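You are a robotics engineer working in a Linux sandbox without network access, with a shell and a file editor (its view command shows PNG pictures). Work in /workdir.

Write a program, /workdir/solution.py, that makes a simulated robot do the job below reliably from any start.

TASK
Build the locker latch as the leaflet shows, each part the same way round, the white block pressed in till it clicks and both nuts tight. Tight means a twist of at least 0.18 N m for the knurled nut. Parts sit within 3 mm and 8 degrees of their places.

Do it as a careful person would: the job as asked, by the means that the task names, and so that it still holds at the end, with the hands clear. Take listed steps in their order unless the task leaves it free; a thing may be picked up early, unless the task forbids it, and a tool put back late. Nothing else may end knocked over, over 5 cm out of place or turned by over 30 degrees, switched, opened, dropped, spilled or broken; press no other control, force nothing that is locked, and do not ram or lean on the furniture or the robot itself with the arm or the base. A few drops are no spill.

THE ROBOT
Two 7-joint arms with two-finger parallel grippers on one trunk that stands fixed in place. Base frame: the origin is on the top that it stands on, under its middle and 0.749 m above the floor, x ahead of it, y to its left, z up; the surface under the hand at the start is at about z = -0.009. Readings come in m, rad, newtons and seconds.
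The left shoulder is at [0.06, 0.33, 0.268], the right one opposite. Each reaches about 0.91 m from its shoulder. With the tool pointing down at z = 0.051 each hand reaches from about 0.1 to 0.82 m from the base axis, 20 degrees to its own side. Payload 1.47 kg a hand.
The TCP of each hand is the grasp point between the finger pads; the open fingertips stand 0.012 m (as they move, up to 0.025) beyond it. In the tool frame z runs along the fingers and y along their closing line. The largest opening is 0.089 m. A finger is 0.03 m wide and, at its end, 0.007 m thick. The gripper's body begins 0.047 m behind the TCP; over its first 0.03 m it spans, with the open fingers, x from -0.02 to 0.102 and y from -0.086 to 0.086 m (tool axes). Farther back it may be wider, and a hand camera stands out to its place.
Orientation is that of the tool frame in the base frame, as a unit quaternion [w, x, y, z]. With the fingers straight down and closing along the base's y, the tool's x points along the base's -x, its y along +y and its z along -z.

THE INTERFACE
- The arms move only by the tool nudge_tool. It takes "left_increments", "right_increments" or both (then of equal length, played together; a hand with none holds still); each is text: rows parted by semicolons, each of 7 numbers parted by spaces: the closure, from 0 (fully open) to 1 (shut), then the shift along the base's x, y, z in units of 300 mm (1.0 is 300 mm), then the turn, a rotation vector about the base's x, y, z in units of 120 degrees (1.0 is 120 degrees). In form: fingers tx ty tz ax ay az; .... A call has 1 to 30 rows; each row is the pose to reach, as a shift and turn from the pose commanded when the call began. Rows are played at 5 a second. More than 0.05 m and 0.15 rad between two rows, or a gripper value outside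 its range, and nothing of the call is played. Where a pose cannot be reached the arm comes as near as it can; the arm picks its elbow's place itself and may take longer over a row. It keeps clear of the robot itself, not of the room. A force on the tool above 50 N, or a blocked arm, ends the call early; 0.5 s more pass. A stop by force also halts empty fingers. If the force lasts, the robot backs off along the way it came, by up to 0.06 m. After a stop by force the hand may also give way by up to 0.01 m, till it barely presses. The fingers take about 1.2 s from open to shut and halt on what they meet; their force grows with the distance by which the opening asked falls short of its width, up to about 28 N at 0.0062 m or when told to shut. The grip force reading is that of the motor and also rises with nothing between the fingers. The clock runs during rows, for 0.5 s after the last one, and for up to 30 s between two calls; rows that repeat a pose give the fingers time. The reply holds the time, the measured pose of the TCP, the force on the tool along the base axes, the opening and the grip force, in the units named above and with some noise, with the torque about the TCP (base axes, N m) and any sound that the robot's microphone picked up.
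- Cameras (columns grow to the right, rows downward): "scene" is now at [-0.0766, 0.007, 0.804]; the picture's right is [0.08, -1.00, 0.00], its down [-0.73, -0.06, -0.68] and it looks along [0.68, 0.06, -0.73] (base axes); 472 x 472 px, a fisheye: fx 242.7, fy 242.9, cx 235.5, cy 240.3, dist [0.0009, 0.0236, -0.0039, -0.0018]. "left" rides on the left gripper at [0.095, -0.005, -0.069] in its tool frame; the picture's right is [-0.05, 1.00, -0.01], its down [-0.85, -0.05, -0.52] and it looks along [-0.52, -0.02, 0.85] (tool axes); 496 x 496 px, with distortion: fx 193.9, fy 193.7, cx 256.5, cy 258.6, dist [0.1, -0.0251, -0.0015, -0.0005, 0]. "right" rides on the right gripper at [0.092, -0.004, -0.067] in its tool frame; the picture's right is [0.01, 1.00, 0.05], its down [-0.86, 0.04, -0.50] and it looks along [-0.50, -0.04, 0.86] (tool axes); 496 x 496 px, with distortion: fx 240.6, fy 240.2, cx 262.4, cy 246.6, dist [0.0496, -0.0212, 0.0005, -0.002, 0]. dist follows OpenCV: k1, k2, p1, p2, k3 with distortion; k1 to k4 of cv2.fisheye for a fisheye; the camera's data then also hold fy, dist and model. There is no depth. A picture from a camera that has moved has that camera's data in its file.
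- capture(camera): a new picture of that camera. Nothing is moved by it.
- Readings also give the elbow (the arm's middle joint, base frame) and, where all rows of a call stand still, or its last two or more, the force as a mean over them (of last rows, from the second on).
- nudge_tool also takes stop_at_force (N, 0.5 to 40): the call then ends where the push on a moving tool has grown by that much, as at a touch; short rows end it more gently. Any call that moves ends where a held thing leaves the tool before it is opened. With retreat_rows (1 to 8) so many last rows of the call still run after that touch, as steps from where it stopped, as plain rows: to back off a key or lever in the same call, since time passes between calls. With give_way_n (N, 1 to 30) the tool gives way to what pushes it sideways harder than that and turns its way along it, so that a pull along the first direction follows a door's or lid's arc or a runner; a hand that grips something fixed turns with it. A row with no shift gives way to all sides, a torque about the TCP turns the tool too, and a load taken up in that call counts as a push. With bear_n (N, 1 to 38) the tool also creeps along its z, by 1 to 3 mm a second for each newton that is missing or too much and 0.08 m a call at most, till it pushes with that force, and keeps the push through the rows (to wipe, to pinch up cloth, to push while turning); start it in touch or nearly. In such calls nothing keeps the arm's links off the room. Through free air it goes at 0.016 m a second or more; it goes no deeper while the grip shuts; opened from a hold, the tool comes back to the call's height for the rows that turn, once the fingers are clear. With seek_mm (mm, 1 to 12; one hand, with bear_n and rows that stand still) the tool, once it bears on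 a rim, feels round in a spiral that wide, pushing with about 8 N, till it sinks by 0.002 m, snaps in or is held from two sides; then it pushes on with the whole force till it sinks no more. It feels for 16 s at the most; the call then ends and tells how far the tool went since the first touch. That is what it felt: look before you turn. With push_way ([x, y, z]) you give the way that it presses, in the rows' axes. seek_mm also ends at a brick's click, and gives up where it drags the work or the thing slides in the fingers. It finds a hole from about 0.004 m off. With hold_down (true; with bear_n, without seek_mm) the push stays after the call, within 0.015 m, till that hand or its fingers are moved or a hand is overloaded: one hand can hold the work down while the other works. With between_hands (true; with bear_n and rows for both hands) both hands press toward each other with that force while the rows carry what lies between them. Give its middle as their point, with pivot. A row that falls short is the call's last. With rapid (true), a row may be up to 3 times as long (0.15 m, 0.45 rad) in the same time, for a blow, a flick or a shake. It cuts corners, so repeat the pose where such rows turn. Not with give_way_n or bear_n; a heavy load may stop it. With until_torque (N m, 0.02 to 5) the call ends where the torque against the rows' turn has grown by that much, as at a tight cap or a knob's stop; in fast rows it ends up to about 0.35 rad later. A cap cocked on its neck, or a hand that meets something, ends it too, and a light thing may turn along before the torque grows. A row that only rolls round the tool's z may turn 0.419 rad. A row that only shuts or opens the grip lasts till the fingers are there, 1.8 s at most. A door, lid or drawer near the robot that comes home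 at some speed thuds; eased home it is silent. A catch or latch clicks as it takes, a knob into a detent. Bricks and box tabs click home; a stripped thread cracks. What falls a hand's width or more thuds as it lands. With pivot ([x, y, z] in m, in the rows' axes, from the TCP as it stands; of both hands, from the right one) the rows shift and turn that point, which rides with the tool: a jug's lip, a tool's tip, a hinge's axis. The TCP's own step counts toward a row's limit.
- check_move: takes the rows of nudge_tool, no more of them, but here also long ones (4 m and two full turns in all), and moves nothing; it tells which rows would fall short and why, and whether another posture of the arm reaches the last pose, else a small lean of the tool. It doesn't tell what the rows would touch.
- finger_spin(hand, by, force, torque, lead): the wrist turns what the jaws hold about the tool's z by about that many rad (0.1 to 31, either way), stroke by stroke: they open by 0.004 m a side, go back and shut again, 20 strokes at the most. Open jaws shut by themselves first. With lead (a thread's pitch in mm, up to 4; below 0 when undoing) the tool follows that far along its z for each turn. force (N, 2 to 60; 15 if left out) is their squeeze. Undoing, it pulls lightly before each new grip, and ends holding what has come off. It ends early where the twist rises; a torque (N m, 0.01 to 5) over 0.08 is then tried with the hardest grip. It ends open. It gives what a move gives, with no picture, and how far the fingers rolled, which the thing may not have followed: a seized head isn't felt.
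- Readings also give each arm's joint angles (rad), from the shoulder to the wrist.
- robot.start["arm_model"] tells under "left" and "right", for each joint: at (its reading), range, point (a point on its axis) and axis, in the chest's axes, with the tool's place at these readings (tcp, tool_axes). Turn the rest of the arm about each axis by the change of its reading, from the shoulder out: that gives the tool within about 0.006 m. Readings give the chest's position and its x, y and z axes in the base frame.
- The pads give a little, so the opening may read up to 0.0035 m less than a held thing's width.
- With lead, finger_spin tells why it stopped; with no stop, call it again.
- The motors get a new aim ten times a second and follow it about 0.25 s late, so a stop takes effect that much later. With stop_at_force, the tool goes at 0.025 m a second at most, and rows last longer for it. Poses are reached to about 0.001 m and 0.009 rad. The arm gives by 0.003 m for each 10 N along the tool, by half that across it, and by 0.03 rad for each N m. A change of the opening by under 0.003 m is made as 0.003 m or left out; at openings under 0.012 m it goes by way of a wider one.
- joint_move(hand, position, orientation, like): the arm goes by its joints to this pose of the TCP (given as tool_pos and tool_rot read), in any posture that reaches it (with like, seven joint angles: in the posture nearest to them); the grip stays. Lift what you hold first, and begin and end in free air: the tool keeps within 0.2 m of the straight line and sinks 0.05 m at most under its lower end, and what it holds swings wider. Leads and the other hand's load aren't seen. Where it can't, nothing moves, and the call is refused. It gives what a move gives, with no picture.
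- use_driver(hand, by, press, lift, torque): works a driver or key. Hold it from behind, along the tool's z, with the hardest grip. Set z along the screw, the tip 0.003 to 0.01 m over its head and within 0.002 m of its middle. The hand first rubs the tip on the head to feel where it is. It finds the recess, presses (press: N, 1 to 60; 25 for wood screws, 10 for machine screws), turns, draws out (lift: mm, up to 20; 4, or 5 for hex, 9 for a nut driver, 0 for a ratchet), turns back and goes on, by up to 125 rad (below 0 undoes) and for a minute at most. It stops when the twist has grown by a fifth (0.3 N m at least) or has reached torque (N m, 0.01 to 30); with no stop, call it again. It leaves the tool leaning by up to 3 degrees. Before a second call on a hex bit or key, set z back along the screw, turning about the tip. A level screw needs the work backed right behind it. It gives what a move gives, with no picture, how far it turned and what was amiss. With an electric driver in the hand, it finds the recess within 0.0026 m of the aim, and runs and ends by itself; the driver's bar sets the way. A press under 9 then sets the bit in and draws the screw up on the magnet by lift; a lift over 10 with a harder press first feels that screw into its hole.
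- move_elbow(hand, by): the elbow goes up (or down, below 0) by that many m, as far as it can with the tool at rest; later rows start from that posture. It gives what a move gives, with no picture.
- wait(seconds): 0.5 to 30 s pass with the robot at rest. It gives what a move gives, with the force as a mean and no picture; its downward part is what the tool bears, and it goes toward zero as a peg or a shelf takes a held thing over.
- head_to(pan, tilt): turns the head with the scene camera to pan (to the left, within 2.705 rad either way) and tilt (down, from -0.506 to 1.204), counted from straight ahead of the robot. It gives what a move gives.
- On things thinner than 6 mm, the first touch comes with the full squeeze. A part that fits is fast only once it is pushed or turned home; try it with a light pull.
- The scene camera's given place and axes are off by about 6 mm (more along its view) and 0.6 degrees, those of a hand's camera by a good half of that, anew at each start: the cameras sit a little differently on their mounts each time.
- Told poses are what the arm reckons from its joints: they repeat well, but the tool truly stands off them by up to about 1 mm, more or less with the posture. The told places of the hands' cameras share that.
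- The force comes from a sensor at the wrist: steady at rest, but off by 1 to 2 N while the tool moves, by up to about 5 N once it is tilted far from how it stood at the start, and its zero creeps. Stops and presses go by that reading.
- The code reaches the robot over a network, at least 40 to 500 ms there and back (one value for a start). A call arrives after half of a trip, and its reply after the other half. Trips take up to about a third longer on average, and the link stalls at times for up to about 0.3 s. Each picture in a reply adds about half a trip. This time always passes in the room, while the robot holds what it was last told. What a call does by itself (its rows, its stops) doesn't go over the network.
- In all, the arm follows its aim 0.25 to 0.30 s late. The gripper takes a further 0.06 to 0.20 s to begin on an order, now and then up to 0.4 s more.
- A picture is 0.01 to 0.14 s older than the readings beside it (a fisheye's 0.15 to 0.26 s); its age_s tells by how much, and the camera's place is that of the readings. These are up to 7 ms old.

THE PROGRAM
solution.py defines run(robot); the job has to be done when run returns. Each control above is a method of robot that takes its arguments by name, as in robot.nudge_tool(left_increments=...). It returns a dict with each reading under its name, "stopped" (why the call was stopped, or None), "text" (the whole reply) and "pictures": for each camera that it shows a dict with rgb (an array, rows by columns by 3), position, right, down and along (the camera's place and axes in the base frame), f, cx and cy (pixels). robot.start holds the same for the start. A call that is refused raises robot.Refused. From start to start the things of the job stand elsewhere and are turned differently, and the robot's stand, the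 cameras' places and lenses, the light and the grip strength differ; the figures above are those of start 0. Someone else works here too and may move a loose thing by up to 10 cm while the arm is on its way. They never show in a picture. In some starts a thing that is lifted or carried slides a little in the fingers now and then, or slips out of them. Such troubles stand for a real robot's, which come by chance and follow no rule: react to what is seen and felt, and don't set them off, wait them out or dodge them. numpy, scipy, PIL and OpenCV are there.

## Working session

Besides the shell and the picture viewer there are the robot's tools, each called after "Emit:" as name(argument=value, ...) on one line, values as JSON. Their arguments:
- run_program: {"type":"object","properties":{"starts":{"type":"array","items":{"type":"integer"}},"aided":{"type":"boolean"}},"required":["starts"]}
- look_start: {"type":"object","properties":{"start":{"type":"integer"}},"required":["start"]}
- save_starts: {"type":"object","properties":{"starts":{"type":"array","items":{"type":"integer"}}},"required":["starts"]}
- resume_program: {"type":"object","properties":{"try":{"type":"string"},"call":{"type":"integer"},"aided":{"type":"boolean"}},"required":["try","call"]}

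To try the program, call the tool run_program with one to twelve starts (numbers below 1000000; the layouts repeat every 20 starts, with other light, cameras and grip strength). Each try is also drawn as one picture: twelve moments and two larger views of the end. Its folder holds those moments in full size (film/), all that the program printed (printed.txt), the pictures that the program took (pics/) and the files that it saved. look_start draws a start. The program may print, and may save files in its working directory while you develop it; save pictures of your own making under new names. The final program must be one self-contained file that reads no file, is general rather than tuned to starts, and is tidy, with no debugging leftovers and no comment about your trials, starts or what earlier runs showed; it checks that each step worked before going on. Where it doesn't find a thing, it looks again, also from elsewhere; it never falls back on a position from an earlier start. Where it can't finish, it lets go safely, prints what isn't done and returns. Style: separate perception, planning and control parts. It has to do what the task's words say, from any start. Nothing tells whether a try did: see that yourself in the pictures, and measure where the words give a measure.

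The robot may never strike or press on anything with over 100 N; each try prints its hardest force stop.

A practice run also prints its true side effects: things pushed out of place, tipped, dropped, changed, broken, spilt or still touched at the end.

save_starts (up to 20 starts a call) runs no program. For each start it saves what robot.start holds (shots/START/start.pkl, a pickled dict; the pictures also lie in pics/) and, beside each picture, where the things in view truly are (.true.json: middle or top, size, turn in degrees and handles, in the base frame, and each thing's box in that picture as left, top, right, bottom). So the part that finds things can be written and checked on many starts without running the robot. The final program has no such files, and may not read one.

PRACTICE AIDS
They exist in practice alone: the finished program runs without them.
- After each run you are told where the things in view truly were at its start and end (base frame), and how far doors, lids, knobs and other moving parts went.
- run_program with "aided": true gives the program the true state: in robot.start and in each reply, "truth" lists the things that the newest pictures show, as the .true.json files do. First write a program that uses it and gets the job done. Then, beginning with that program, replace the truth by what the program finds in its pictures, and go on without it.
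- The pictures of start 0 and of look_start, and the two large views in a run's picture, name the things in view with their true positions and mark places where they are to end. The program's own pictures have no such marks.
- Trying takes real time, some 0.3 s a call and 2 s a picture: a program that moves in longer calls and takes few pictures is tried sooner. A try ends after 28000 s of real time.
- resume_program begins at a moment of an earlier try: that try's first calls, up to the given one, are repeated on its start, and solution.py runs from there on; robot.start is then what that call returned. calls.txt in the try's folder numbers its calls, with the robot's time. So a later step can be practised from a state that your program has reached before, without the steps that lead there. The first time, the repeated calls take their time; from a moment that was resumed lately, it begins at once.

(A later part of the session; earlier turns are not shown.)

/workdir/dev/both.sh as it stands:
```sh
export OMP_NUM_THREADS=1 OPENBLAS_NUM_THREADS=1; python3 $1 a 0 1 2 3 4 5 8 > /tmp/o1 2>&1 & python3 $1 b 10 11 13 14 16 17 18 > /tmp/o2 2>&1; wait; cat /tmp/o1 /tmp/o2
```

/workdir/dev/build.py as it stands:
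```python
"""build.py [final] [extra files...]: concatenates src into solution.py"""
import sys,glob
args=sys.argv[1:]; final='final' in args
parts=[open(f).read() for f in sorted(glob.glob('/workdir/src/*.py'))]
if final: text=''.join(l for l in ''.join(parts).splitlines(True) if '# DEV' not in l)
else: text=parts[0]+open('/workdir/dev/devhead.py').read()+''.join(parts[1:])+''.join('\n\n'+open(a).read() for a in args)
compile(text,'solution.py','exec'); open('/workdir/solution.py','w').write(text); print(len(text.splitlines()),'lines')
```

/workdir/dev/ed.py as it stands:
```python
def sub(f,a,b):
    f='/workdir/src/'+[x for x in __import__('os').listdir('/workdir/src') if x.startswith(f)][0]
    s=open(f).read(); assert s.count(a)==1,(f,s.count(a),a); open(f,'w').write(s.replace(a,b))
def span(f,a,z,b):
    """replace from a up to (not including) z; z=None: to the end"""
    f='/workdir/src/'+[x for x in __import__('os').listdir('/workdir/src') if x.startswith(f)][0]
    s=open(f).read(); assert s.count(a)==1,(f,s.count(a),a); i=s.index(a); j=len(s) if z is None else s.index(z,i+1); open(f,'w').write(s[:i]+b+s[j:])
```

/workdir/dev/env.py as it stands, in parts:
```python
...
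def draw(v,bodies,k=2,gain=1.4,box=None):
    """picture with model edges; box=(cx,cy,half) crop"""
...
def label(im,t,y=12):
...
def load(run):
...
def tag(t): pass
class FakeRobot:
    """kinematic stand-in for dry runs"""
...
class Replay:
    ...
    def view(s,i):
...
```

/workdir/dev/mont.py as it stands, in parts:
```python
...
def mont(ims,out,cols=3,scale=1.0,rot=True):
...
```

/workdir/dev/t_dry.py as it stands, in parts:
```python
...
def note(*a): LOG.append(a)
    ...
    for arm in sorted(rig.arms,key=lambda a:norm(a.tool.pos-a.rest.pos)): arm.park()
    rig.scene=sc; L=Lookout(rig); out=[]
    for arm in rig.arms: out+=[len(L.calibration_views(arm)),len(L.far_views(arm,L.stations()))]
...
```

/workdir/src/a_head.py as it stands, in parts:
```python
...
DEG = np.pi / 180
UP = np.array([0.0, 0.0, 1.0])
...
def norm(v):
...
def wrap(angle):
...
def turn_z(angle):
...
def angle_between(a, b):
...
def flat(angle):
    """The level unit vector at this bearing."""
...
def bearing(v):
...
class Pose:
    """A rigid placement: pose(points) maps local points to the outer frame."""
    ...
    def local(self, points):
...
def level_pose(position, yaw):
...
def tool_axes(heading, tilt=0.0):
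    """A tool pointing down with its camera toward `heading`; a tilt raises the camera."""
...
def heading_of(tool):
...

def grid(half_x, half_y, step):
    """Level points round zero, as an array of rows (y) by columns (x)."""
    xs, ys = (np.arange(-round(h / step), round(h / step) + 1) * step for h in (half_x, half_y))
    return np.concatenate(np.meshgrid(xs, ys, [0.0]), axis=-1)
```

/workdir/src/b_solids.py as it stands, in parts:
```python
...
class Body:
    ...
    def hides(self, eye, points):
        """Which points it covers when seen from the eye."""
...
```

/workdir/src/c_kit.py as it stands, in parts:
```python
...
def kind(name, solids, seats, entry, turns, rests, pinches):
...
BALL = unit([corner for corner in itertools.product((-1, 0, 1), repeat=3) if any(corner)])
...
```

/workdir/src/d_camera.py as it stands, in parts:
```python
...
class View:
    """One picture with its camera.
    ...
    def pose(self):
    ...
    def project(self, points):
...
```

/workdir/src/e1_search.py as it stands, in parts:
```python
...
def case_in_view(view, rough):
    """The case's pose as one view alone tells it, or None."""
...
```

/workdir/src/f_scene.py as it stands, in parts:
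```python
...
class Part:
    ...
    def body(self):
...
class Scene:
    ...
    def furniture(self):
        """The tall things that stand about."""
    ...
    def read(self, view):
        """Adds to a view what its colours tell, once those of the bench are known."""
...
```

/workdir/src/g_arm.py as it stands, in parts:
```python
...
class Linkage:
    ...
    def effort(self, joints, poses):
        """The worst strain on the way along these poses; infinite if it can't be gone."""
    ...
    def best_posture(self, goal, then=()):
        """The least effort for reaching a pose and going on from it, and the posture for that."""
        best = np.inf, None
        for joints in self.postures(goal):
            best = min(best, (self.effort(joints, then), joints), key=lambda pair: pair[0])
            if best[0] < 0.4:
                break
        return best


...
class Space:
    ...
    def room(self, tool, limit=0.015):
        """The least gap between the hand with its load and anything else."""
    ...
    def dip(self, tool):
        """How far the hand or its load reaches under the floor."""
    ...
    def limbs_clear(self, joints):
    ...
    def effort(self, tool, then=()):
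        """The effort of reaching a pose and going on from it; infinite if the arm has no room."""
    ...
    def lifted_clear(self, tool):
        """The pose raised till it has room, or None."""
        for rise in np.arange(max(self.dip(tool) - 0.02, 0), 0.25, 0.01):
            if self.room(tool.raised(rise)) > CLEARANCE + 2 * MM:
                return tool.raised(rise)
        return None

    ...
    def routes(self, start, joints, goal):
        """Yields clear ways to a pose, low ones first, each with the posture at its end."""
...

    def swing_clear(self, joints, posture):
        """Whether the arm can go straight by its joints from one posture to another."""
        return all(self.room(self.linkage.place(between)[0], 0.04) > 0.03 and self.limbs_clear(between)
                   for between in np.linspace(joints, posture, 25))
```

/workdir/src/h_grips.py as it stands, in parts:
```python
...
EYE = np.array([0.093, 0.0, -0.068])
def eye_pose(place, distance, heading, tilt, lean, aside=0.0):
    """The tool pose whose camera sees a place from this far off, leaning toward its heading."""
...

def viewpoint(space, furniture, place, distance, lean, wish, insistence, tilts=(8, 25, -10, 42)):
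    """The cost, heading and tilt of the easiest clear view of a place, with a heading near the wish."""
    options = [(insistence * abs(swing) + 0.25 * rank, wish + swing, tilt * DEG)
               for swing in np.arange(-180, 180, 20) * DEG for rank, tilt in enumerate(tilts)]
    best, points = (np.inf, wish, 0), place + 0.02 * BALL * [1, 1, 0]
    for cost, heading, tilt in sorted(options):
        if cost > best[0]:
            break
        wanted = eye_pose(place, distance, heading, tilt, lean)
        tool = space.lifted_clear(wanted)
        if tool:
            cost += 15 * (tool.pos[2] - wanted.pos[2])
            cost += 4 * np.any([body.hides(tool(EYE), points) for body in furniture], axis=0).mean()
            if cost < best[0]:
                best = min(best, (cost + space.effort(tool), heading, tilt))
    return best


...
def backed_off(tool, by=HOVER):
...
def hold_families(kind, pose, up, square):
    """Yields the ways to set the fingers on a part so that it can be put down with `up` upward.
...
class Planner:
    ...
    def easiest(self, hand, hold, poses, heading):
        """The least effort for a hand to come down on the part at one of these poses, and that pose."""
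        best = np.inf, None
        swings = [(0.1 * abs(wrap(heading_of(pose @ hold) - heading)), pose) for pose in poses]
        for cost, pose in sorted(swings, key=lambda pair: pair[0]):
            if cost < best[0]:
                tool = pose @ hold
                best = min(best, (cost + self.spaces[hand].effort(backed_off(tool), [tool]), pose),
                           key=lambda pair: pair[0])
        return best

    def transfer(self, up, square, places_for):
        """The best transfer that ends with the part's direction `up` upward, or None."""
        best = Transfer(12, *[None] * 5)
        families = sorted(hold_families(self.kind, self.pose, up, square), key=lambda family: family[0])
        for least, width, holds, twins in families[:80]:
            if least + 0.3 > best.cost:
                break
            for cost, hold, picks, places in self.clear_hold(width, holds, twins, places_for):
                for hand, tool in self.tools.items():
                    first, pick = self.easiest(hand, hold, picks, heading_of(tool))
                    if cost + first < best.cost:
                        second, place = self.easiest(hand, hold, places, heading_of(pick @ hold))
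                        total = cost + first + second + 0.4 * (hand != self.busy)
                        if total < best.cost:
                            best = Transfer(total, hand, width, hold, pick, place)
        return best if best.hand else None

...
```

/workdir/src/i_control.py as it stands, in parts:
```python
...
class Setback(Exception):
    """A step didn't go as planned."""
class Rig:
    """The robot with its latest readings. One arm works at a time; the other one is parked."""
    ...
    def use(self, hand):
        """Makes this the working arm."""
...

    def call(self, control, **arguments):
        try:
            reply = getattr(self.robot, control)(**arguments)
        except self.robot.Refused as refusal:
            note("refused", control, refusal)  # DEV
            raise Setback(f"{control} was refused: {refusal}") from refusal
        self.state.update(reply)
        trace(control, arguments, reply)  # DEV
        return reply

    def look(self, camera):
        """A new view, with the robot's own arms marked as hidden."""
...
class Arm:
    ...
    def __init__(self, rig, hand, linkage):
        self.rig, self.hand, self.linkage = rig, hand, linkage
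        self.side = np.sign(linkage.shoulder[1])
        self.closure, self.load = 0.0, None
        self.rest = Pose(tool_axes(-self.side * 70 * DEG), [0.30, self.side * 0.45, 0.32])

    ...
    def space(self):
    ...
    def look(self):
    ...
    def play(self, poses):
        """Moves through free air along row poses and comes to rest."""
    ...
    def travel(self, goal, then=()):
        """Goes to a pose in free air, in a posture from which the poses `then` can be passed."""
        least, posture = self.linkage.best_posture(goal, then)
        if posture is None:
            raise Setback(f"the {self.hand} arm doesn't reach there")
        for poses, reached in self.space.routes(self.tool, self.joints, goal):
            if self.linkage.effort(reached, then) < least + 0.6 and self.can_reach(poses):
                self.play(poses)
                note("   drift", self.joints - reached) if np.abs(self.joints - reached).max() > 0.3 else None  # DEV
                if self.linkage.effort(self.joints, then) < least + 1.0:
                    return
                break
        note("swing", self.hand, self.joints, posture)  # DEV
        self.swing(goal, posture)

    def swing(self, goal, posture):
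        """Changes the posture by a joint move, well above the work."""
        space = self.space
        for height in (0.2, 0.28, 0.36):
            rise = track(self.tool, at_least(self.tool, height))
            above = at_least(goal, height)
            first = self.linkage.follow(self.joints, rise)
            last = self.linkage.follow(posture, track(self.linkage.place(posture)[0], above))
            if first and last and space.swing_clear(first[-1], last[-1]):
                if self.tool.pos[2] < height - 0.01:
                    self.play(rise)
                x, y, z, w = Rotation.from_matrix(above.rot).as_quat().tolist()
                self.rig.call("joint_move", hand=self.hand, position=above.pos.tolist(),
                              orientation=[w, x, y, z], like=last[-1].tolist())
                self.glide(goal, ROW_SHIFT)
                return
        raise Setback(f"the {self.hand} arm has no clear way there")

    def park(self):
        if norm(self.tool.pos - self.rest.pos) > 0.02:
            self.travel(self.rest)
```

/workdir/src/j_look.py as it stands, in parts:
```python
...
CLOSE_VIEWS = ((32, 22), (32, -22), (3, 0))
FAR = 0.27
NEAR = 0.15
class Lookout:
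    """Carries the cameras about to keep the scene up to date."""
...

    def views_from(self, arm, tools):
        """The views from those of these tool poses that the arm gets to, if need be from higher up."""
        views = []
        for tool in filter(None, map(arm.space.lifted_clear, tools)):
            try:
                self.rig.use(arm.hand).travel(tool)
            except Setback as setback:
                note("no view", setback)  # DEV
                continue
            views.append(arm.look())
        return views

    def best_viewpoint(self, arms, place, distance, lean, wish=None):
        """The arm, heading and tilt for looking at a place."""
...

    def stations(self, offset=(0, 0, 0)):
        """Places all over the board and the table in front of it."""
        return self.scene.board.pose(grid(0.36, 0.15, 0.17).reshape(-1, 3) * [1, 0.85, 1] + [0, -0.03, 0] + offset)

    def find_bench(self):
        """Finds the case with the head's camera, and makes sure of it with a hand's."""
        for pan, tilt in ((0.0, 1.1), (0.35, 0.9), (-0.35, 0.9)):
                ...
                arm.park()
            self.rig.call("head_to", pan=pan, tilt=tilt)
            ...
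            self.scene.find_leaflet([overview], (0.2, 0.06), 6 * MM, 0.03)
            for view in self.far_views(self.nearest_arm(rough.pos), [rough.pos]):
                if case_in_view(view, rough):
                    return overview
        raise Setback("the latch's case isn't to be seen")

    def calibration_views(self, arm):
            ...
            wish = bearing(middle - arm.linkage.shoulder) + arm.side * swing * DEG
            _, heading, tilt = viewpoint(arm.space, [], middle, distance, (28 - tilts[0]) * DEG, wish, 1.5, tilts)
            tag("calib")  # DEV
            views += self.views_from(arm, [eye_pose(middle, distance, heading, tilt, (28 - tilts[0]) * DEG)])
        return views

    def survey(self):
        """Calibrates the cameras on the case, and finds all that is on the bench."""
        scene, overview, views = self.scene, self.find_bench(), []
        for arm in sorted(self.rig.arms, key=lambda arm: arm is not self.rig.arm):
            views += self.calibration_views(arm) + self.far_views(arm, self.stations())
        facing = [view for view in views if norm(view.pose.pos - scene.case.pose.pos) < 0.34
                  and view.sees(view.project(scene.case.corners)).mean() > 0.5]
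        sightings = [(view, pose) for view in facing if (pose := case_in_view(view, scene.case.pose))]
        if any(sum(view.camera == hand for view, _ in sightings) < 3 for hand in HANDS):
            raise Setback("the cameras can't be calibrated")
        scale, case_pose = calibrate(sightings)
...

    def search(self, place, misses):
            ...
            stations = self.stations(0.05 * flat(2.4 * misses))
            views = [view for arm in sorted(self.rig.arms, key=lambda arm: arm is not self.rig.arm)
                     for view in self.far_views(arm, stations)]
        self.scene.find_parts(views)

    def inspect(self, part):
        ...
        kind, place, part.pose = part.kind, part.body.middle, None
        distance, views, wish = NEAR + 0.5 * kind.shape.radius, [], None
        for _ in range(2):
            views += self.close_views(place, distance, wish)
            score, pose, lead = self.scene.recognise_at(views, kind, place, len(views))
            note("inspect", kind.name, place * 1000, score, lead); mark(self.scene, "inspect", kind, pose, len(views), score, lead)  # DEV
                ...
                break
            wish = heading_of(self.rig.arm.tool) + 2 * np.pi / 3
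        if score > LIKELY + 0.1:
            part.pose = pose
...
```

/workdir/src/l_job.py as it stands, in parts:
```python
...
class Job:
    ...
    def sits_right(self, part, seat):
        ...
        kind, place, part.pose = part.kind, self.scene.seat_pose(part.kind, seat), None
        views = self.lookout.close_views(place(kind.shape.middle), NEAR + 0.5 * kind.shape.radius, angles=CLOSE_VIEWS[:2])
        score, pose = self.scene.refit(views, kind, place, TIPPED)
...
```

View /workdir/v/a.png

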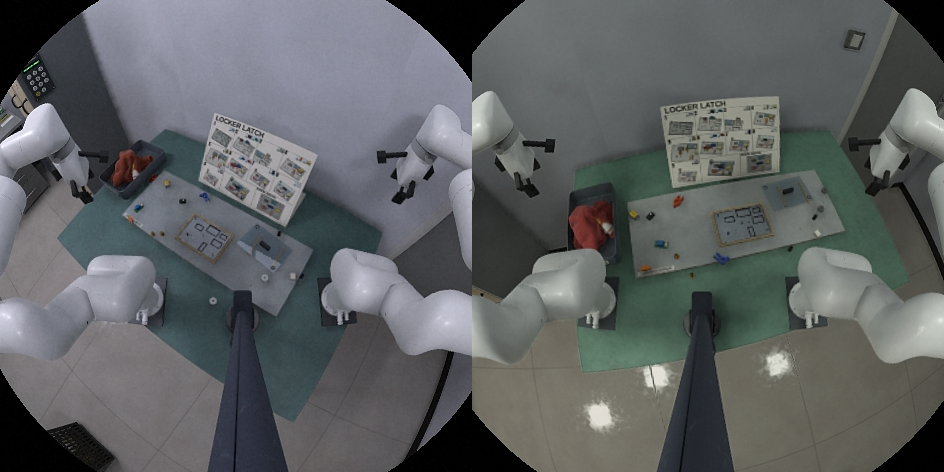

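```bash
cd /workdir && python3 - <<'EOF'
exec(open('dev/ed.py').read())
span('h_','def viewpoint(','\n\n# ====','''def viewpoints(space, furniture, place, distance, angles, wish, insistence, tilts=(8, 25, -10, 42)):
    """The easiest tool poses that show a place clearly from these angles, and their cost.

    They share one heading, near to the wish.
    """
    options = [(insistence * abs(swing) + 0.25 * rank, wish + swing, tilt * DEG)
               for swing in np.arange(-180, 180, 20) * DEG for rank, tilt in enumerate(tilts)]
    best, points = (np.inf, []), place + 0.02 * BALL * [1, 1, 0]
    for base, heading, tilt in sorted(options):
        cost, tools = base, []
        for lean, aside in angles:
            if cost >= best[0]:
                break
            wanted = eye_pose(place, distance, heading, tilt, lean * DEG, aside * DEG)
            tool = space.lifted_clear(wanted)
            if not tool:
                break
            hidden = np.any([body.hides(tool(EYE), points) for body in furniture], axis=0).mean()
            cost = max(cost, base + 15 * (tool.pos[2] - wanted.pos[2]) + 4 * hidden + space.effort(tool))
            tools.append(tool)
        if len(tools) == len(angles) and cost < best[0]:
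            best = cost, tools
    return best
''')
sub('g_','np.arange(max(self.dip(tool) - 0.02, 0), 0.25, 0.01)','max(self.dip(tool) - 0.02, 0) + np.array([0, 0.01, 0.025, 0.05, 0.1])')
span('g_','    def swing_clear',None,'''    def swing_clear(self, joints, posture):
        """Whether the arm can go straight by its joints from one posture to another."""
        return all(self.room(self.linkage.place(between)[0], 0.04) > 0.03 and self.limbs_clear(between)
                   for between in np.linspace(joints, posture, 25))

    def way_to(self, hub, tool, joints):
        """A route from a pose to a point that hardly turns the wrist, or None."""
        shoulder = self.linkage.shoulder
        swings = wrap(bearing(hub - shoulder) - bearing(tool.pos - shoulder)), 0.0
        return next((route for swing in swings
                     for route in self.routes(tool, joints, Pose(turn_z(swing) @ tool.rot, hub))), None)

    def detour(self, start, joints, goal, posture):
        """A way to a roomy spot, the posture to change to there, and the way on to the goal; or None."""
        hubs = [self.linkage.shoulder * [1, 1, 0] + reach * flat(side * DEG) + UP * height
                for reach in (0.33, 0.43) for side in range(-60, 61, 20) for height in (0.16, 0.32)]
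        for hub in sorted(hubs, key=lambda hub: norm(hub - start.pos) + norm(hub - goal.pos)):
            if all(self.room(Pose(tool_axes(k * np.pi / 3), hub), 0.05) > 0.04 for k in range(6)):
                there, back = self.way_to(hub, start, joints), self.way_to(hub, goal, posture)
                if there and back and self.swing_clear(there[1], back[1]):
                    return there[0], back[1], back[0][::-1] + [goal]
        return None
''')
span('i_','        note("swing", self.hand',None,'''        note("swing", self.hand, self.joints, posture)  # DEV
        detour = self.space.detour(self.tool, self.joints, goal, posture)
        if not detour:
            raise Setback(f"the {self.hand} arm has no clear way there")
        there, posture, onward = detour
        self.play(there)
        x, y, z, w = Rotation.from_matrix(onward[0].rot).as_quat().tolist()
        self.rig.call("joint_move", hand=self.hand, position=onward[0].pos.tolist(),
                      orientation=[w, x, y, z], like=posture.tolist())
        self.play(onward)

    def choose_rest(self):
        """Moves the parking place outward, off the bench, to where the walls leave room."""
        poses = [self.rest_at(angle * DEG) for angle in (27, 45, 60, 75, 90)]
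        self.rest = max(poses, key=lambda pose: round(self.space.room(pose, 0.04), 3))

    def rest_at(self, angle):
        place = self.linkage.shoulder + 0.26 * flat(self.side * angle) + 0.06 * UP
        return Pose(tool_axes(self.side * (angle - 97 * DEG)), place)

    def park(self):
        if norm(self.tool.pos - self.rest.pos) > 0.02:
            self.travel(self.rest)
''')
sub('i_','self.rest = Pose(tool_axes(-self.side * 70 * DEG), [0.30, self.side * 0.45, 0.32])','self.rest = self.rest_at(0.0)')
span('j_','    def views_from(','    def stations(','''    def views_of(self, place, distance, angles, arms, wish=None, **stance):
        """Views of a place from these angles, taken by the arm that has it easiest."""
        options, views = [], []
        for arm in arms:
            near = (heading_of(arm.tool), 0.15) if wish is None else (wish, 1.5)
            cost, tools = viewpoints(arm.space, self.scene.furniture(), place, distance, angles, *near, **stance)
            options.append((cost + 0.5 * (arm is not self.rig.arm), arm, tools))
        _, arm, tools = min(options, key=lambda option: option[0])
        for tool in tools:
            try:
                self.rig.use(arm.hand).travel(tool)
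            except Setback as setback:
                note("no view", setback)  # DEV
                continue
            views.append(arm.look())
        return views

    def nearest_arm(self, place):
        return min(self.rig.arms, key=lambda arm: norm(place - arm.linkage.shoulder))

    def far_views(self, arm, places):
        """Views from high up of those of the places that are nearest to this arm."""
        views, places = [], [place for place in places if self.nearest_arm(place) is arm]
        tag("survey")  # DEV
        while places:
            place = places.pop(int(np.argmin([norm(place - arm.tool.pos) for place in places])))
            views += self.views_of(place, FAR, [(8, 0)], [arm])
        return views

    def close_views(self, place, distance, wish=None, angles=CLOSE_VIEWS):
        arms = [arm for arm in self.rig.arms
                if norm((place - arm.linkage.shoulder)[:2]) < 0.7 or arm is self.nearest_arm(place)]
        tag("close")  # DEV
        return self.views_of(place, distance, angles, arms, wish)

''')
span('j_','            _, heading, tilt = viewpoint(arm.space, []','        return views\n\n    def survey','''            tag("calib")  # DEV
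            views += self.views_of(middle, distance, [(28 - tilts[0], 0)], [arm], wish, tilts=tilts)
''')
sub('j_','''            for view in self.far_views(self.nearest_arm(rough.pos), [rough.pos]):
                if case_in_view(view, rough):
                    return overview
''','''            for view in self.far_views(self.nearest_arm(rough.pos), [rough.pos]):
                if case_in_view(view, rough):
                    return
''')
sub('j_','''        scene, overview, views = self.scene, self.find_bench(), []
        for arm in sorted(self.rig.arms, key=lambda arm: arm is not self.rig.arm):
            views +=''','''        self.find_bench()
        for arm in self.rig.in_turn():
            arm.choose_rest()
            arm.park()
        tag("head")  # DEV
        scene, overview, views = self.scene, self.rig.look("scene"), []
        for arm in self.rig.in_turn():
            views +=''')
sub('j_','''[view for arm in sorted(self.rig.arms, key=lambda arm: arm is not self.rig.arm)
                     for view in''','[view for arm in self.rig.in_turn() for view in')
sub('i_','    def call(self, control','''    def in_turn(self):
        """Both arms, the working one first."""
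        return sorted(self.arms, key=lambda arm: arm is not self.arm)

    def call(self, control''')
s=open('dev/t_dry.py').read().replace("L=Lookout(rig); out=[]","L=Lookout(rig); out=[]; [(a.choose_rest(),a.park()) for a in rig.arms]")
open('dev/t_dry.py','w').write(s)
EOF
bash dev/both.sh dev/t_dry.py | cut -c1-420
```

```text
0 park room [0.1, 0.1] [6, 9, 6, 6] cpu 2 8 sim 133 219 jm 5 6 [('terminal block', []), ('door ejector', []), ('brass bush', []), ('latch claw', [])] []
1 park room [0.1, 0.1] [6, 9, 6, 6] cpu 2 8 sim 105 199 jm 1 3 [('door ejector', []), ('spacer', [])] []
2 park room [0.1, 0.1] [6, 8, 6, 7] cpu 2 10 sim 104 238 jm 2 5 [('terminal block', [])] []
3 park room [0.1, 0.1] [6, 8, 6, 7] cpu 2 10 sim 104 215 jm 2 4 [('brass bush', []), ('spacer', []), ('knurled nut', [])] []
4 park room [0.1, 0.1] [6, 6, 6, 9] cpu 3 7 sim 113 237 jm 3 4 [] []
5 park room [0.1, 0.1] [6, 9, 6, 6] cpu 3 8 sim 135 231 jm 3 6 [('terminal block', []), ('door ejector', []), ('spacer', []), ('knurled nut', [])] []
8 park room [0.1, 0.1] [6, 5, 6, 10] cpu 2 8 sim 118 240 jm 4 8 [] []
10 park room [0.1, 0.07] [6, 11, 6, 3] cpu 3 45 sim 132 270 jm 5 10 [('relay circuit', []), ('door ejector', []), ('solenoid', []), ('brass bush', []), ('latch claw', [21, 25, 26]), ('spacer', [])] ['the right arm has no clear way there', 'the right arm has no clear way there', 'the right arm has no clear way there', 'the right arm has no clear way there', 'the right arm has no clear way there', 'the right arm has no
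11 park room [0.1, 0.1] [6, 9, 6, 6] cpu 2 6 sim 100 196 jm 0 2 [('door ejector', []), ('brass bush', []), ('brass bush', [])] []
13 park room [0.1, 0.1] [6, 10, 6, 5] cpu 2 9 sim 134 246 jm 3 7 [('terminal block', []), ('spacer', []), ('spacer', [])] []
14 park room [0.1, 0.1] [6, 6, 6, 9] cpu 2 8 sim 105 227 jm 2 5 [('relay circuit', [22, 17, 26]), ('door ejector', []), ('spacer', [])] []
16 park room [0.1, 0.1] [6, 9, 6, 5] cpu 3 10 sim 125 208 jm 0 1 [('door ejector', []), ('brass bush', []), ('spacer', [])] []
17 park room [0.1, 0.1] [6, 9, 6, 6] cpu 2 9 sim 132 271 jm 3 7 [('spacer', [28, 28, 17])] []
18 park room [0.1, 0.1] [6, 9, 6, 6] cpu 2 8 sim 119 228 jm 2 4 [('door ejector', []), ('spacer', [25, 16, 15])] []
```

```bash
cd /workdir && python3 - <<'EOF'
exec(open('/workdir/dev/env.py').read())
ims=[]
for n in range(20):
    R=FakeRobot(n); v=View('scene',R.start['pictures']['scene'],np.zeros(6),[])
    ims.append(label(np.ascontiguousarray(np.clip(v.rgb*1.2,0,255).astype(np.uint8)),str(n),20))
mont(ims,'/workdir/v/a.png',5,0.62,False)
print(np.round(R.L['left'].limits,2).tolist())
EOF
```

```text
[[-3.05, 3.05], [-2.02, 2.06], [-3.05, 3.05], [-0.05, 3.16], [-3.05, 3.05], [-1.66, 3.11], [-3.05, 3.05]]
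```

View /workdir/v/a.png

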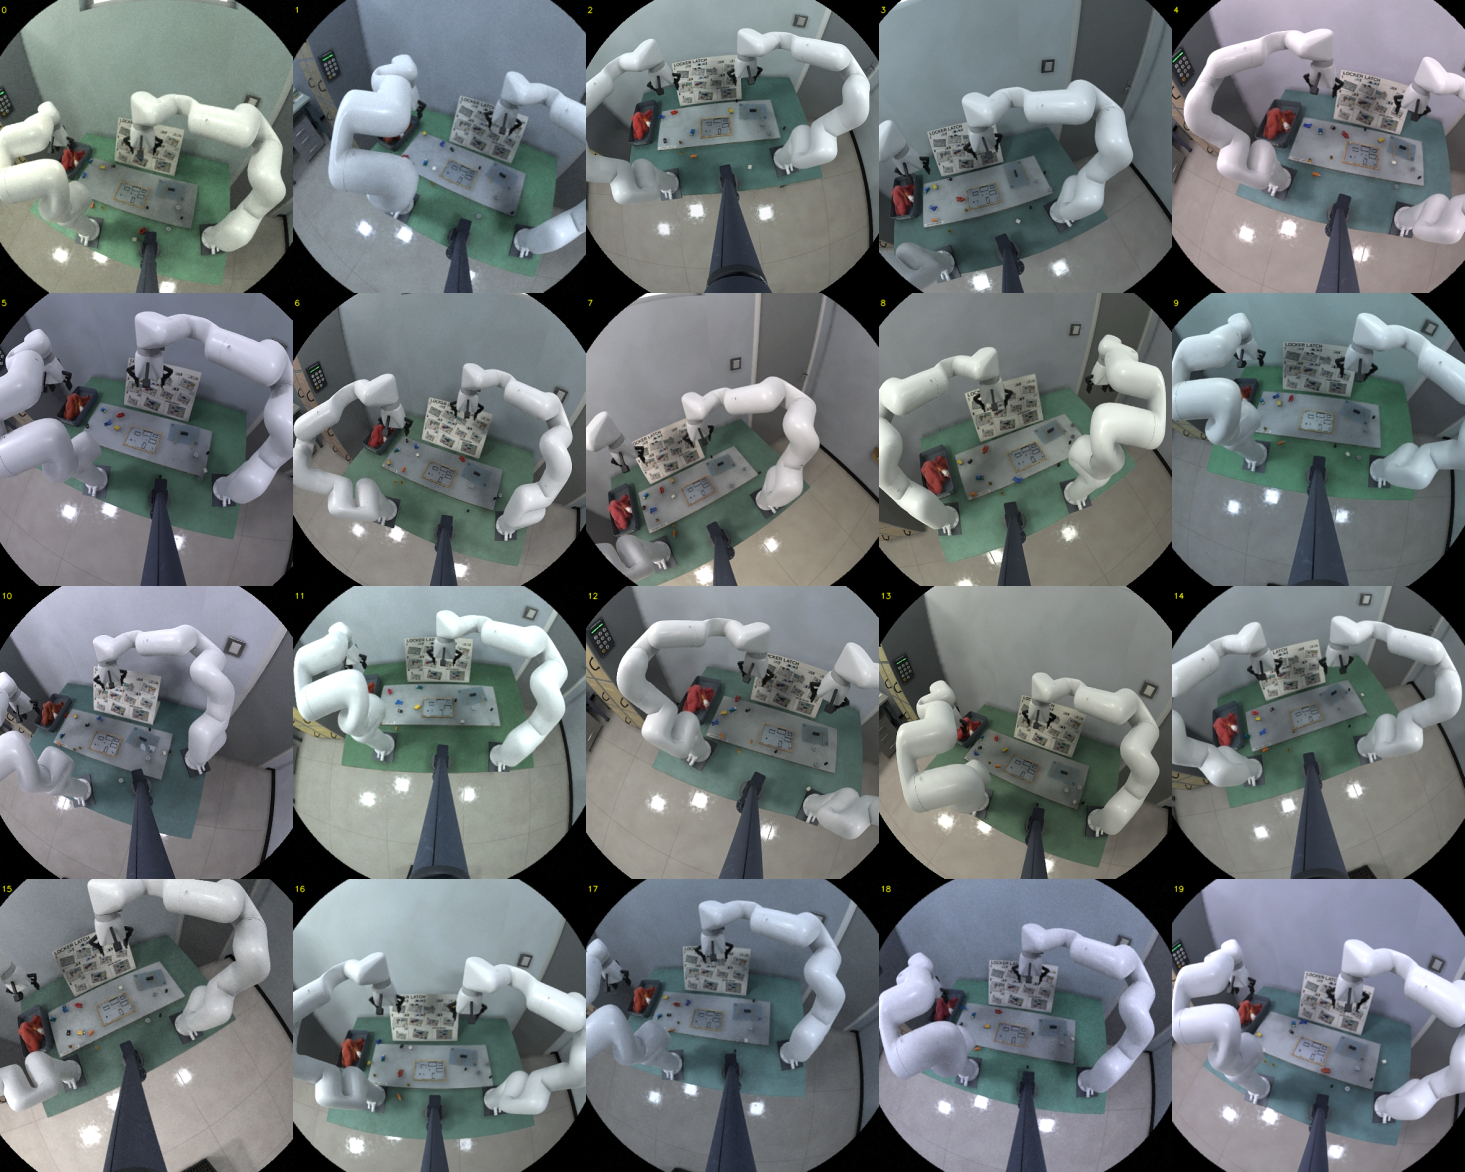

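```bash
cd /workdir && python3 - <<'EOF'
exec(open('/workdir/dev/env.py').read())
ims=[]
for n in (6,12,1,7):
    R=FakeRobot(n); v=View('scene',R.start['pictures']['scene'],np.zeros(6),[]); T={t['name']:t for t in R.start['truth']}; L=T['leaflet']; P=level_pose([*L['centre'][:2],0],L['yaw']*DEG)
    im=draw(v,[],1.5,1.5)
    for x,c in ((.8,(255,0,0)),(1.0,(0,255,0)),(1.2,(0,0,255)),(1.4,(255,255,0))):
        for s in (1,-1):
            for p in v.project(P([[s*x,y,-.749] for y in np.arange(-1,.1,.02)]))*1.5: cv2.circle(im,(int(p[0]),int(p[1])),1,c,-1)
    ims.append(im)
mont(ims,'/workdir/v/a.png',2,0.8,False)
for n in range(20):
    R=FakeRobot(n); T={t['name']:t for t in R.start['truth']}; L=T['leaflet']; P=level_pose([*L['centre'][:2],0],L['yaw']*DEG)
    print(n,P.local([[.21,.656,0],[.21,-.656,0]])[:,0],end='; ')
EOF
```

```text
0 [-0.5   0.78]; 1 [-0.6   0.71]; 2 [-0.6   0.71]; 3 [-0.58  0.72]; 4 [-0.69  0.62]; 5 [-0.5   0.77]; 6 [-0.51  0.76]; 7 [-0.61  0.7 ]; 8 [-0.8   0.49]; 9 [-0.59  0.73]; 10 [-0.4  0.7]; 11 [-0.61  0.69]; 12 [-0.67  0.62]; 13 [-0.53  0.75]; 14 [-0.69  0.6 ]; 15 [-0.69  0.61]; 16 [-0.59  0.72]; 17 [-0.49  0.78]; 18 [-0.54  0.77]; 19 [-0.56  0.73]; 
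```

View /workdir/v/a.png

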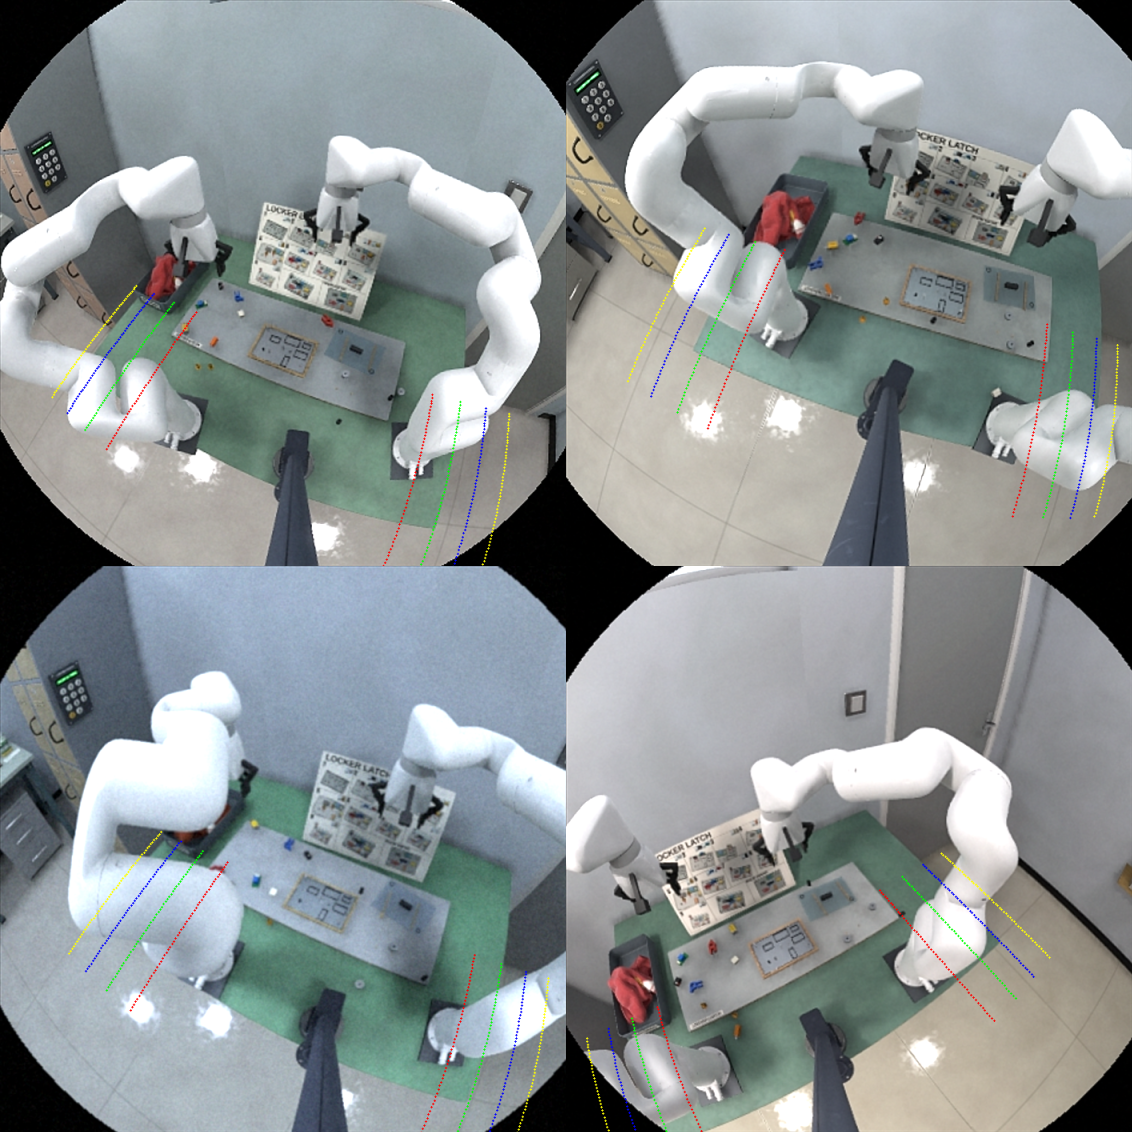

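```bash
cd /workdir && python3 - <<'EOF'
exec(open('dev/ed.py').read())
span('i_','    def choose_rest','    def park','''    def rest_at(self, reach, angle):
        place = self.linkage.shoulder + reach * flat(self.side * angle * DEG) + 0.06 * UP
        return Pose(tool_axes(self.side * (angle - 90) * DEG), place)

    def choose_rest(self):
        """Moves the parking place outward, off the bench, if the wall leaves room for that."""
        poses = self.rest_at(0.36, 65), self.rest_at(0.26, 0), self.rest_at(0.26, -15)
        self.rest = max(poses, key=lambda pose: round(self.space.room(pose, 0.04), 3))

''')
sub('i_','self.rest_at(0.0)','self.rest_at(0.26, 0)')
EOF
bash dev/both.sh dev/t_dry.py | cut -c1-420
```

```text
0 park room [0.1, 0.1] [6, 9, 6, 6] cpu 2 8 sim 137 206 jm 3 3 [('terminal block', []), ('door ejector', []), ('brass bush', []), ('latch claw', [])] []
1 park room [0.1, 0.1] [6, 9, 6, 6] cpu 2 8 sim 106 201 jm 1 2 [('door ejector', []), ('spacer', [])] []
2 park room [0.1, 0.1] [6, 8, 6, 7] cpu 2 10 sim 112 269 jm 3 7 [('terminal block', [])] []
3 park room [0.1, 0.1] [6, 8, 6, 7] cpu 2 11 sim 119 263 jm 2 5 [('brass bush', []), ('spacer', []), ('knurled nut', [])] []
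4 park room [0.1, 0.1] [6, 6, 6, 9] cpu 2 6 sim 113 236 jm 3 3 [] []
5 park room [0.1, 0.1] [6, 9, 6, 6] cpu 3 7 sim 141 209 jm 3 4 [('terminal block', []), ('door ejector', []), ('spacer', []), ('knurled nut', [])] []
8 park room [0.1, 0.1] [6, 5, 6, 10] cpu 2 8 sim 116 260 jm 3 8 [] []
10 park room [0.1, 0.071] [6, 11, 6, 3] cpu 3 17 sim 131 310 jm 6 13 [('terminal block', [18, 18]), ('spacer', []), ('knurled nut', [16, 25, 15]), ('knurled nut', [16, 25, 15])] ['the right arm has no clear way there']
11 park room [0.1, 0.1] [6, 9, 6, 6] cpu 2 7 sim 104 223 jm 0 2 [('brass bush', []), ('brass bush', [])] []
13 park room [0.1, 0.1] [6, 10, 6, 5] cpu 3 9 sim 137 274 jm 5 8 [('terminal block', []), ('spacer', [28, 28, 17]), ('spacer', [])] []
14 park room [0.1, 0.1] [6, 6, 6, 9] cpu 2 9 sim 110 237 jm 2 4 [('relay circuit', [22, 17, 26]), ('door ejector', []), ('spacer', [])] []
16 park room [0.1, 0.1] [6, 9, 6, 5] cpu 3 12 sim 130 229 jm 1 3 [('door ejector', []), ('brass bush', []), ('spacer', []), ('knurled nut', [24, 15, 15])] []
17 park room [0.1, 0.1] [6, 9, 6, 6] cpu 2 8 sim 137 263 jm 3 5 [('spacer', [])] []
18 park room [0.1, 0.1] [6, 9, 6, 6] cpu 2 7 sim 124 250 jm 2 3 [('door ejector', [])] []
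```

```bash
cd /workdir && cat > /tmp/t.py <<'EOF'
exec(open('/workdir/dev/env.py').read())
for n,names in ((0,('terminal block','door ejector','latch claw')),(1,('spacer',))):
    sc=pickle.load(open(f'/workdir/dev/sc{n}.pkl','rb')); R=FakeRobot(n); rig=Rig(R,sc); [a.choose_rest() for a in rig.arms]
    for p in sc.parts:
        if p.kind.name in names:
            print(n,p.kind.name,p.body.middle)
            for arm in rig.arms:
                sp=arm.space; print(' ',arm.hand,round(norm((p.body.middle-arm.linkage.shoulder)[:2]),2))
                for tilt in (8,25,-10,42):
                    s=''
                    for h in range(0,360,20):
                        for l,a in CLOSE_VIEWS:
                            t=sp.lifted_clear(eye_pose(p.body.middle,.16,h*DEG,tilt*DEG,l*DEG,a*DEG))
                            s+='x' if not t else 'k' if sp.linkage.best_posture(t)[1] is None else 'L' if sp.effort(t)>99 else str(min(int(sp.effort(t)),9))
                        s+=' '
                    print('   %3d'%tilt,s)
EOF
python3 /tmp/t.py
```

```text
0 terminal block [ 0.05  0.08 -0.  ]
  left 0.25
     8 xLx x1x xxx xxx 0xx 0xx 0xx 0x0 1x0 1x0 1x1 xx1 x01 x11 xk1 xL1 x11 x1x 
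    25 x1x xxx xxx xxx 1xx 2xx 0xx 0x0 0x0 1x0 1x1 xx1 x0x x1x x1x x10 x01 x1x 
   -10 x1x x1x x1x 0xx 0xx 0xx 0xx Lx0 Lx0 Lx0 1x0 xx1 x01 x01 x01 x01 x11 x1x 
    42 x0x xxx xxx xxx 1xx 2xx 1xx 0xx 0x0 1x0 0x0 xx0 xxx xxx xxx xx1 x1x x0x 
  right 0.41
     8 xLx xLx xxx xxx 0xx 0xx 0xx 0x0 0x0 0x0 0x0 xx0 x00 x10 xLL x0L x0L xLx 
    25 xLx xxx xxx xxx 1xx 0xx 0xx 0x0 0x0 0x0 0x0 xx0 x0x xLx x1x x0L xLL xLx 
   -10 x0x xLx xLx 0xx 0xx 0xx 0xx 0x0 0x0 Lx0 Lx0 xx0 x00 x10 x0L x0L x0L x0x 
    42 xLx xxx xxx xxx 0xx 0xx 0xx 0xx 0x0 0x0 0x0 xx0 xxx xxx xxx xxL xLx xLx 
0 door ejector [ 0.21  0.35 -0.  ]
  left 0.15
     8 xxx xxx 1xx 1xx 1xx 1x2 1x1 1x1 kx1 xx1 xx1 x20 x11 x11 x11 x1x x1x x1x 
    25 xxx xxx 0xx 1xx 1xx 1x1 1x0 0x0 0x0 xx1 xx1 x00 x00 x10 x1x x1x x0x xxx 
   -10 kkx 2kx 2xx 1xx 1xx 1x1 1x1 1x1 1x1 xx1 xx1 x11 x11 x11 x11 x1x x2x x2x 
    42 xxx xxx kxx 0xx 0xx 0xx 0x0 0x1 0x1 xx2 xx1 x01 x01 x00 x0x x0x x1x xxx 
  right 0.69
     8 xxx xxx 0xx 0xx 0xx 0x0 0x0 0x0 kx0 xxk xxk x0k x1k xkk xkk xkx xkx xkx 
    25 xxx xxx 0xx 0xx 0xx 0x0 0x0 0x0 kx0 xxk xxk xkk xkk xkx xkx xkx xkx xxx 
   -10 0kx 0kx 0xx 0xx 0xx kx0 kx0 kx0 kx0 xx0 xxk x0k x0k x0k x0k x0x xkx xkx 
    42 xxx xxx 0xx 0xx Lxx 0xx 0x0 0x0 kx0 xxk xxk xkk xkk xkx xkx xkx xkx xxx 
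0 latch claw [ 0.1   0.04 -0.  ]
  left 0.29
     8 00x 0xx 0xx 0xx 0xx 0x2 0x0 0x0 0x0 1x0 xx0 x00 x01 x01 x02 x0L x1x x1x 
    25 x0x xxx 0xx 0xx 0xx 1x2 1x1 0x0 0x0 0x0 xx0 x00 x00 x01 x11 x01 x0x xLx 
   -10 00x 00x 00x 0xx 0xx 0x1 0x0 1x0 1x0 1x0 xx0 x00 x00 x00 x00 x00 x0x x0x 
    42 xLx xxx xxx 0xx 1xx 2xk 2x1 0x0 0x0 0x0 x00 x00 x00 x0x x2x x0x x1x x0x 
  right 0.37
     8 00x 0xx 0xx 0xx 0xx 0x0 0x0 0x0 0x0 0x0 xx0 x00 x10 x21 x0L x00 x0x x0x 
    25 x0x xxx 0xx Lxx 1xx 0x0 0x0 0x0 0x0 0x0 xx0 x00 x10 x21 x0L x0L x0x x0x 
   -10 00x 00x 00x 0xx 0xx 0x0 0x0 0x0 0x0 0x0 xx0 x00 x00 x11 x00 x00 x0x x0x 
    42 xLx xxx xxx 0xx 0xx 0x0 0x0 0x0 0x0 0x0 x00 x00 x10 xkx x0x x0x x0x xLx 
1 spacer [0.4  0.01 0.01]
  left 0.47
     8 000 000 000 000 000 000 000 101 000 000 000 000 000 000 000 000 000 000 
    25 000 000 000 000 000 000 000 101 000 000 000 000 000 000 000 000 011 000 
   -10 000 000 000 000 000 000 000 100 000 000 000 000 000 000 000 000 000 000 
    42 000 000 000 000 000 000 000 000 000 000 000 000 000 000 000 000 000 000 
  right 0.48
     8 000 000 000 000 000 000 000 000 000 000 000 010 000 000 000 000 000 000 
    25 000 000 101 000 000 000 000 000 000 000 000 010 000 000 000 000 000 000 
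   -10 000 000 000 000 000 000 000 000 000 000 000 010 000 000 000 000 000 000 
    42 000 000 000 000 000 000 000 000 000 000 000 010 000 000 000 000 000 000 
1 spacer [ 0.19 -0.22  0.01]
  left 0.57
     8 x0x x0x 00x 0xx 0xx Lxx 0x0 0x0 0x0 0x0 0x0 xx0 x00 x00 x00 x00 x0x x0x 
    25 x0x xxx xxx xxx Lxx Lxx 0xx 0x0 0x0 0x0 0x0 xx0 x00 x00 xLL x00 x0x x0x 
   -10 x0x 00x 00x 00x 0xx Lxx 0x0 0x0 0x0 0x0 0x0 xx0 x00 x00 x00 x00 x0x x0x 
    42 x0x xxx xxx xxx Lxx 0xx 0xx 0xk 0x0 0x0 0x0 xx0 x00 x00 x00 x00 x0x x0x 
  right 0.17
     8 x1x x1x 11x 1xx 1xx 1xx 1x1 1x1 1x0 1x0 1x0 xx0 x10 x10 x10 x11 x1x x1x 
    25 x0x xxx xxx xxx 0xx 1xx 1xx 1x0 0x0 0x0 0x1 xx2 x01 x00 x00 x10 x1x x1x 
   -10 x1x k1x kkx 1kx 1xx 1xx 1x1 1x1 1x1 1x1 1x1 xx1 x11 x11 x11 x11 x1x x1x 
    42 x1x xxx xxx xxx 1xx 0xx 0xx 0x0 0x0 0x1 1x1 xx2 x11 x01 x00 x00 x0x x0x 
```

```bash
cd /workdir && python3 - <<'EOF'
exec(open('dev/ed.py').read())
span('h_','def viewpoints(','\n\n# ====','''def viewpoint(space, furniture, place, distance, angles, seen, wish, insistence, tilts):
    """The cost and the tool pose of the easiest clear view of a place that is unlike those seen.

    It has one of the angles and tilts, and a heading near to the wish.
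    """
    options = []
    for swing, (rank, tilt), angle in itertools.product(np.arange(-180, 180, 20) * DEG, enumerate(tilts), angles):
        tool = eye_pose(place, distance, wish + swing, tilt * DEG, *np.multiply(angle, DEG))
        sameness = sum(max(0.55 - angle_between(tool(EYE) - place, view.pose.pos - place), 0) for view in seen)
        options.append((insistence * abs(swing) + 0.25 * rank + 5 * sameness, tool))
    best, points = (np.inf, None), place + 0.02 * BALL * [1, 1, 0]
    for cost, wanted in cheapest(options):
        tool = space.lifted_clear(wanted) if cost < best[0] else None
        if tool:
            cost += 15 * (tool.pos[2] - wanted.pos[2])
            cost += 4 * np.any([body.hides(tool(EYE), points) for body in furniture], axis=0).mean()
            if cost < best[0]:
                best = cheapest([best, (cost + space.effort(tool), tool)])[0]
    return best
''')
sub('a_','def grid(','''def cheapest(options):
    """Options that begin with their cost, sorted by it."""
    return sorted(options, key=lambda option: option[0])


def grid(''')
span('j_','    def views_of(','    def nearest_arm','''    def view_of(self, place, distance, angles, arms, seen=(), wish=None, tilts=(8, 25, -10, 42)):
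        """A list with one view of a place, by the arm that has it easiest; empty if that fails."""
        options = []
        for arm in arms:
            near = (heading_of(arm.tool), 0.15) if wish is None else (wish, 1.5)
            cost, tool = viewpoint(arm.space, self.scene.furniture(), place, distance, angles, seen, *near, tilts)
            options.append((cost + 0.7 * (arm is not self.rig.arm), arm, tool))
        _, arm, tool = cheapest(options)[0]
        if tool is None:
            return []
        try:
            self.rig.use(arm.hand).travel(tool)
        except Setback as setback:
            note("no view", setback)  # DEV
            return []
        return [arm.look()]

''')
sub('j_','self.views_of(place, FAR,','self.view_of(place, FAR,')
sub('j_','self.views_of(middle, distance, [(28 - tilts[0], 0)], [arm], wish, tilts=tilts)','self.view_of(middle, distance, [(28 - tilts[0], 0)], [arm], wish=wish, tilts=tilts)')
span('j_','    def close_views','    def stations','''    def close_views(self, place, distance, count=3, seen=()):
        """The views seen so far with so many more, all from different sides."""
        views = list(seen)
        tag("close")  # DEV
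        for _ in range(count):
            views += self.view_of(place, distance, CLOSE_VIEWS, self.arms_for(place), views)
        return views

''')
span('j_','    def nearest_arm','    def far_views','''    def nearest_arm(self, place):
        return min(self.rig.arms, key=lambda arm: norm(place - arm.linkage.shoulder))

    def arms_for(self, place):
        within = [arm for arm in self.rig.arms if norm((place - arm.linkage.shoulder)[:2]) < 0.72]
        return within or [self.nearest_arm(place)]

''')
span('j_','        distance, views, wish = NEAR','            score, pose, lead','''        views = []
        for _ in range(2):
            views = self.close_views(place, NEAR + 0.5 * kind.shape.radius, 3, views)
''')
sub('j_','''            wish = heading_of(self.rig.arm.tool) + 2 * np.pi / 3
''','')
sub('l_','angles=CLOSE_VIEWS[:2])','2)')
sub('h_','''        for cost, pose in sorted(swings, key=lambda pair: pair[0]):''','''        for cost, pose in cheapest(swings):''')
sub('h_','''                best = min(best, (cost + self.spaces[hand].effort(backed_off(tool), [tool]), pose),
                           key=lambda pair: pair[0])''','''                best = cheapest([best, (cost + self.spaces[hand].effort(backed_off(tool), [tool]), pose)])[0]''')
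sub('h_','sorted(hold_families(self.kind, self.pose, up, square), key=lambda family: family[0])','cheapest(hold_families(self.kind, self.pose, up, square))')
sub('g_','best = min(best, (self.effort(joints, then), joints), key=lambda pair: pair[0])','best = cheapest([best, (self.effort(joints, then), joints)])[0]')
EOF
bash dev/both.sh dev/t_dry.py | cut -c1-420; python3 dev/build.py
```

```text
Traceback (most recent call last):
  File "/workdir/dev/t_dry.py", line 15, in <module>
    v=L.close_views(p.body.middle,NEAR+.5*p.kind.shape.radius); d=[int(norm(x(EYE)-p.body.middle)*100) for x in v]
  File "/workdir/src/j_look.py", line 59, in close_views
    views += self.view_of(place, distance, CLOSE_VIEWS, self.arms_for(place), views)
             ~~~~~~~~~~~~^^^^^^^^^^^^^^^^^^^^^^^^^^^^^^^^^^^^^^^^^^^^^^^^^^^^^^^^^^^
  File "/workdir/src/j_look.py", line 26, in view_of
    cost, tool = viewpoint(arm.space, self.scene.furniture(), place, distance, angles, seen, *near, tilts)
                 ~~~~~~~~~^^^^^^^^^^^^^^^^^^^^^^^^^^^^^^^^^^^^^^^^^^^^^^^^^^^^^^^^^^^^^^^^^^^^^^^^^^^^^^^^
  File "/workdir/src/h_grips.py", line 25, in viewpoint
    sameness = sum(max(0.55 - angle_between(tool(EYE) - place, view.pose.pos - place), 0) for view in seen)
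  File "/workdir/src/h_grips.py", line 25, in <genexpr>
    sameness = sum(max(0.55 - angle_between(tool(EYE) - place, view.pose.pos - place), 0) for view in seen)
                                                               ^^^^^^^^^
AttributeError: 'Pose' object has no attribute 'pose'. Did you mean: 'pos'?
Traceback (most recent call last):
  File "/workdir/dev/t_dry.py", line 15, in <module>
    v=L.close_views(p.body.middle,NEAR+.5*p.kind.shape.radius); d=[int(norm(x(EYE)-p.body.middle)*100) for x in v]
  File "/workdir/src/j_look.py", line 59, in close_views
    views += self.view_of(place, distance, CLOSE_VIEWS, self.arms_for(place), views)
             ~~~~~~~~~~~~^^^^^^^^^^^^^^^^^^^^^^^^^^^^^^^^^^^^^^^^^^^^^^^^^^^^^^^^^^^
  File "/workdir/src/j_look.py", line 26, in view_of
    cost, tool = viewpoint(arm.space, self.scene.furniture(), place, distance, angles, seen, *near, tilts)
                 ~~~~~~~~~^^^^^^^^^^^^^^^^^^^^^^^^^^^^^^^^^^^^^^^^^^^^^^^^^^^^^^^^^^^^^^^^^^^^^^^^^^^^^^^^
  File "/workdir/src/h_grips.py", line 25, in viewpoint
    sameness = sum(max(0.55 - angle_between(tool(EYE) - place, view.pose.pos - place), 0) for view in seen)
  File "/workdir/src/h_grips.py", line 25, in <genexpr>
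    sameness = sum(max(0.55 - angle_between(tool(EYE) - place, view.pose.pos - place), 0) for view in seen)
                                                               ^^^^^^^^^
AttributeError: 'Pose' object has no attribute 'pose'. Did you mean: 'pos'?
2263 lines
```

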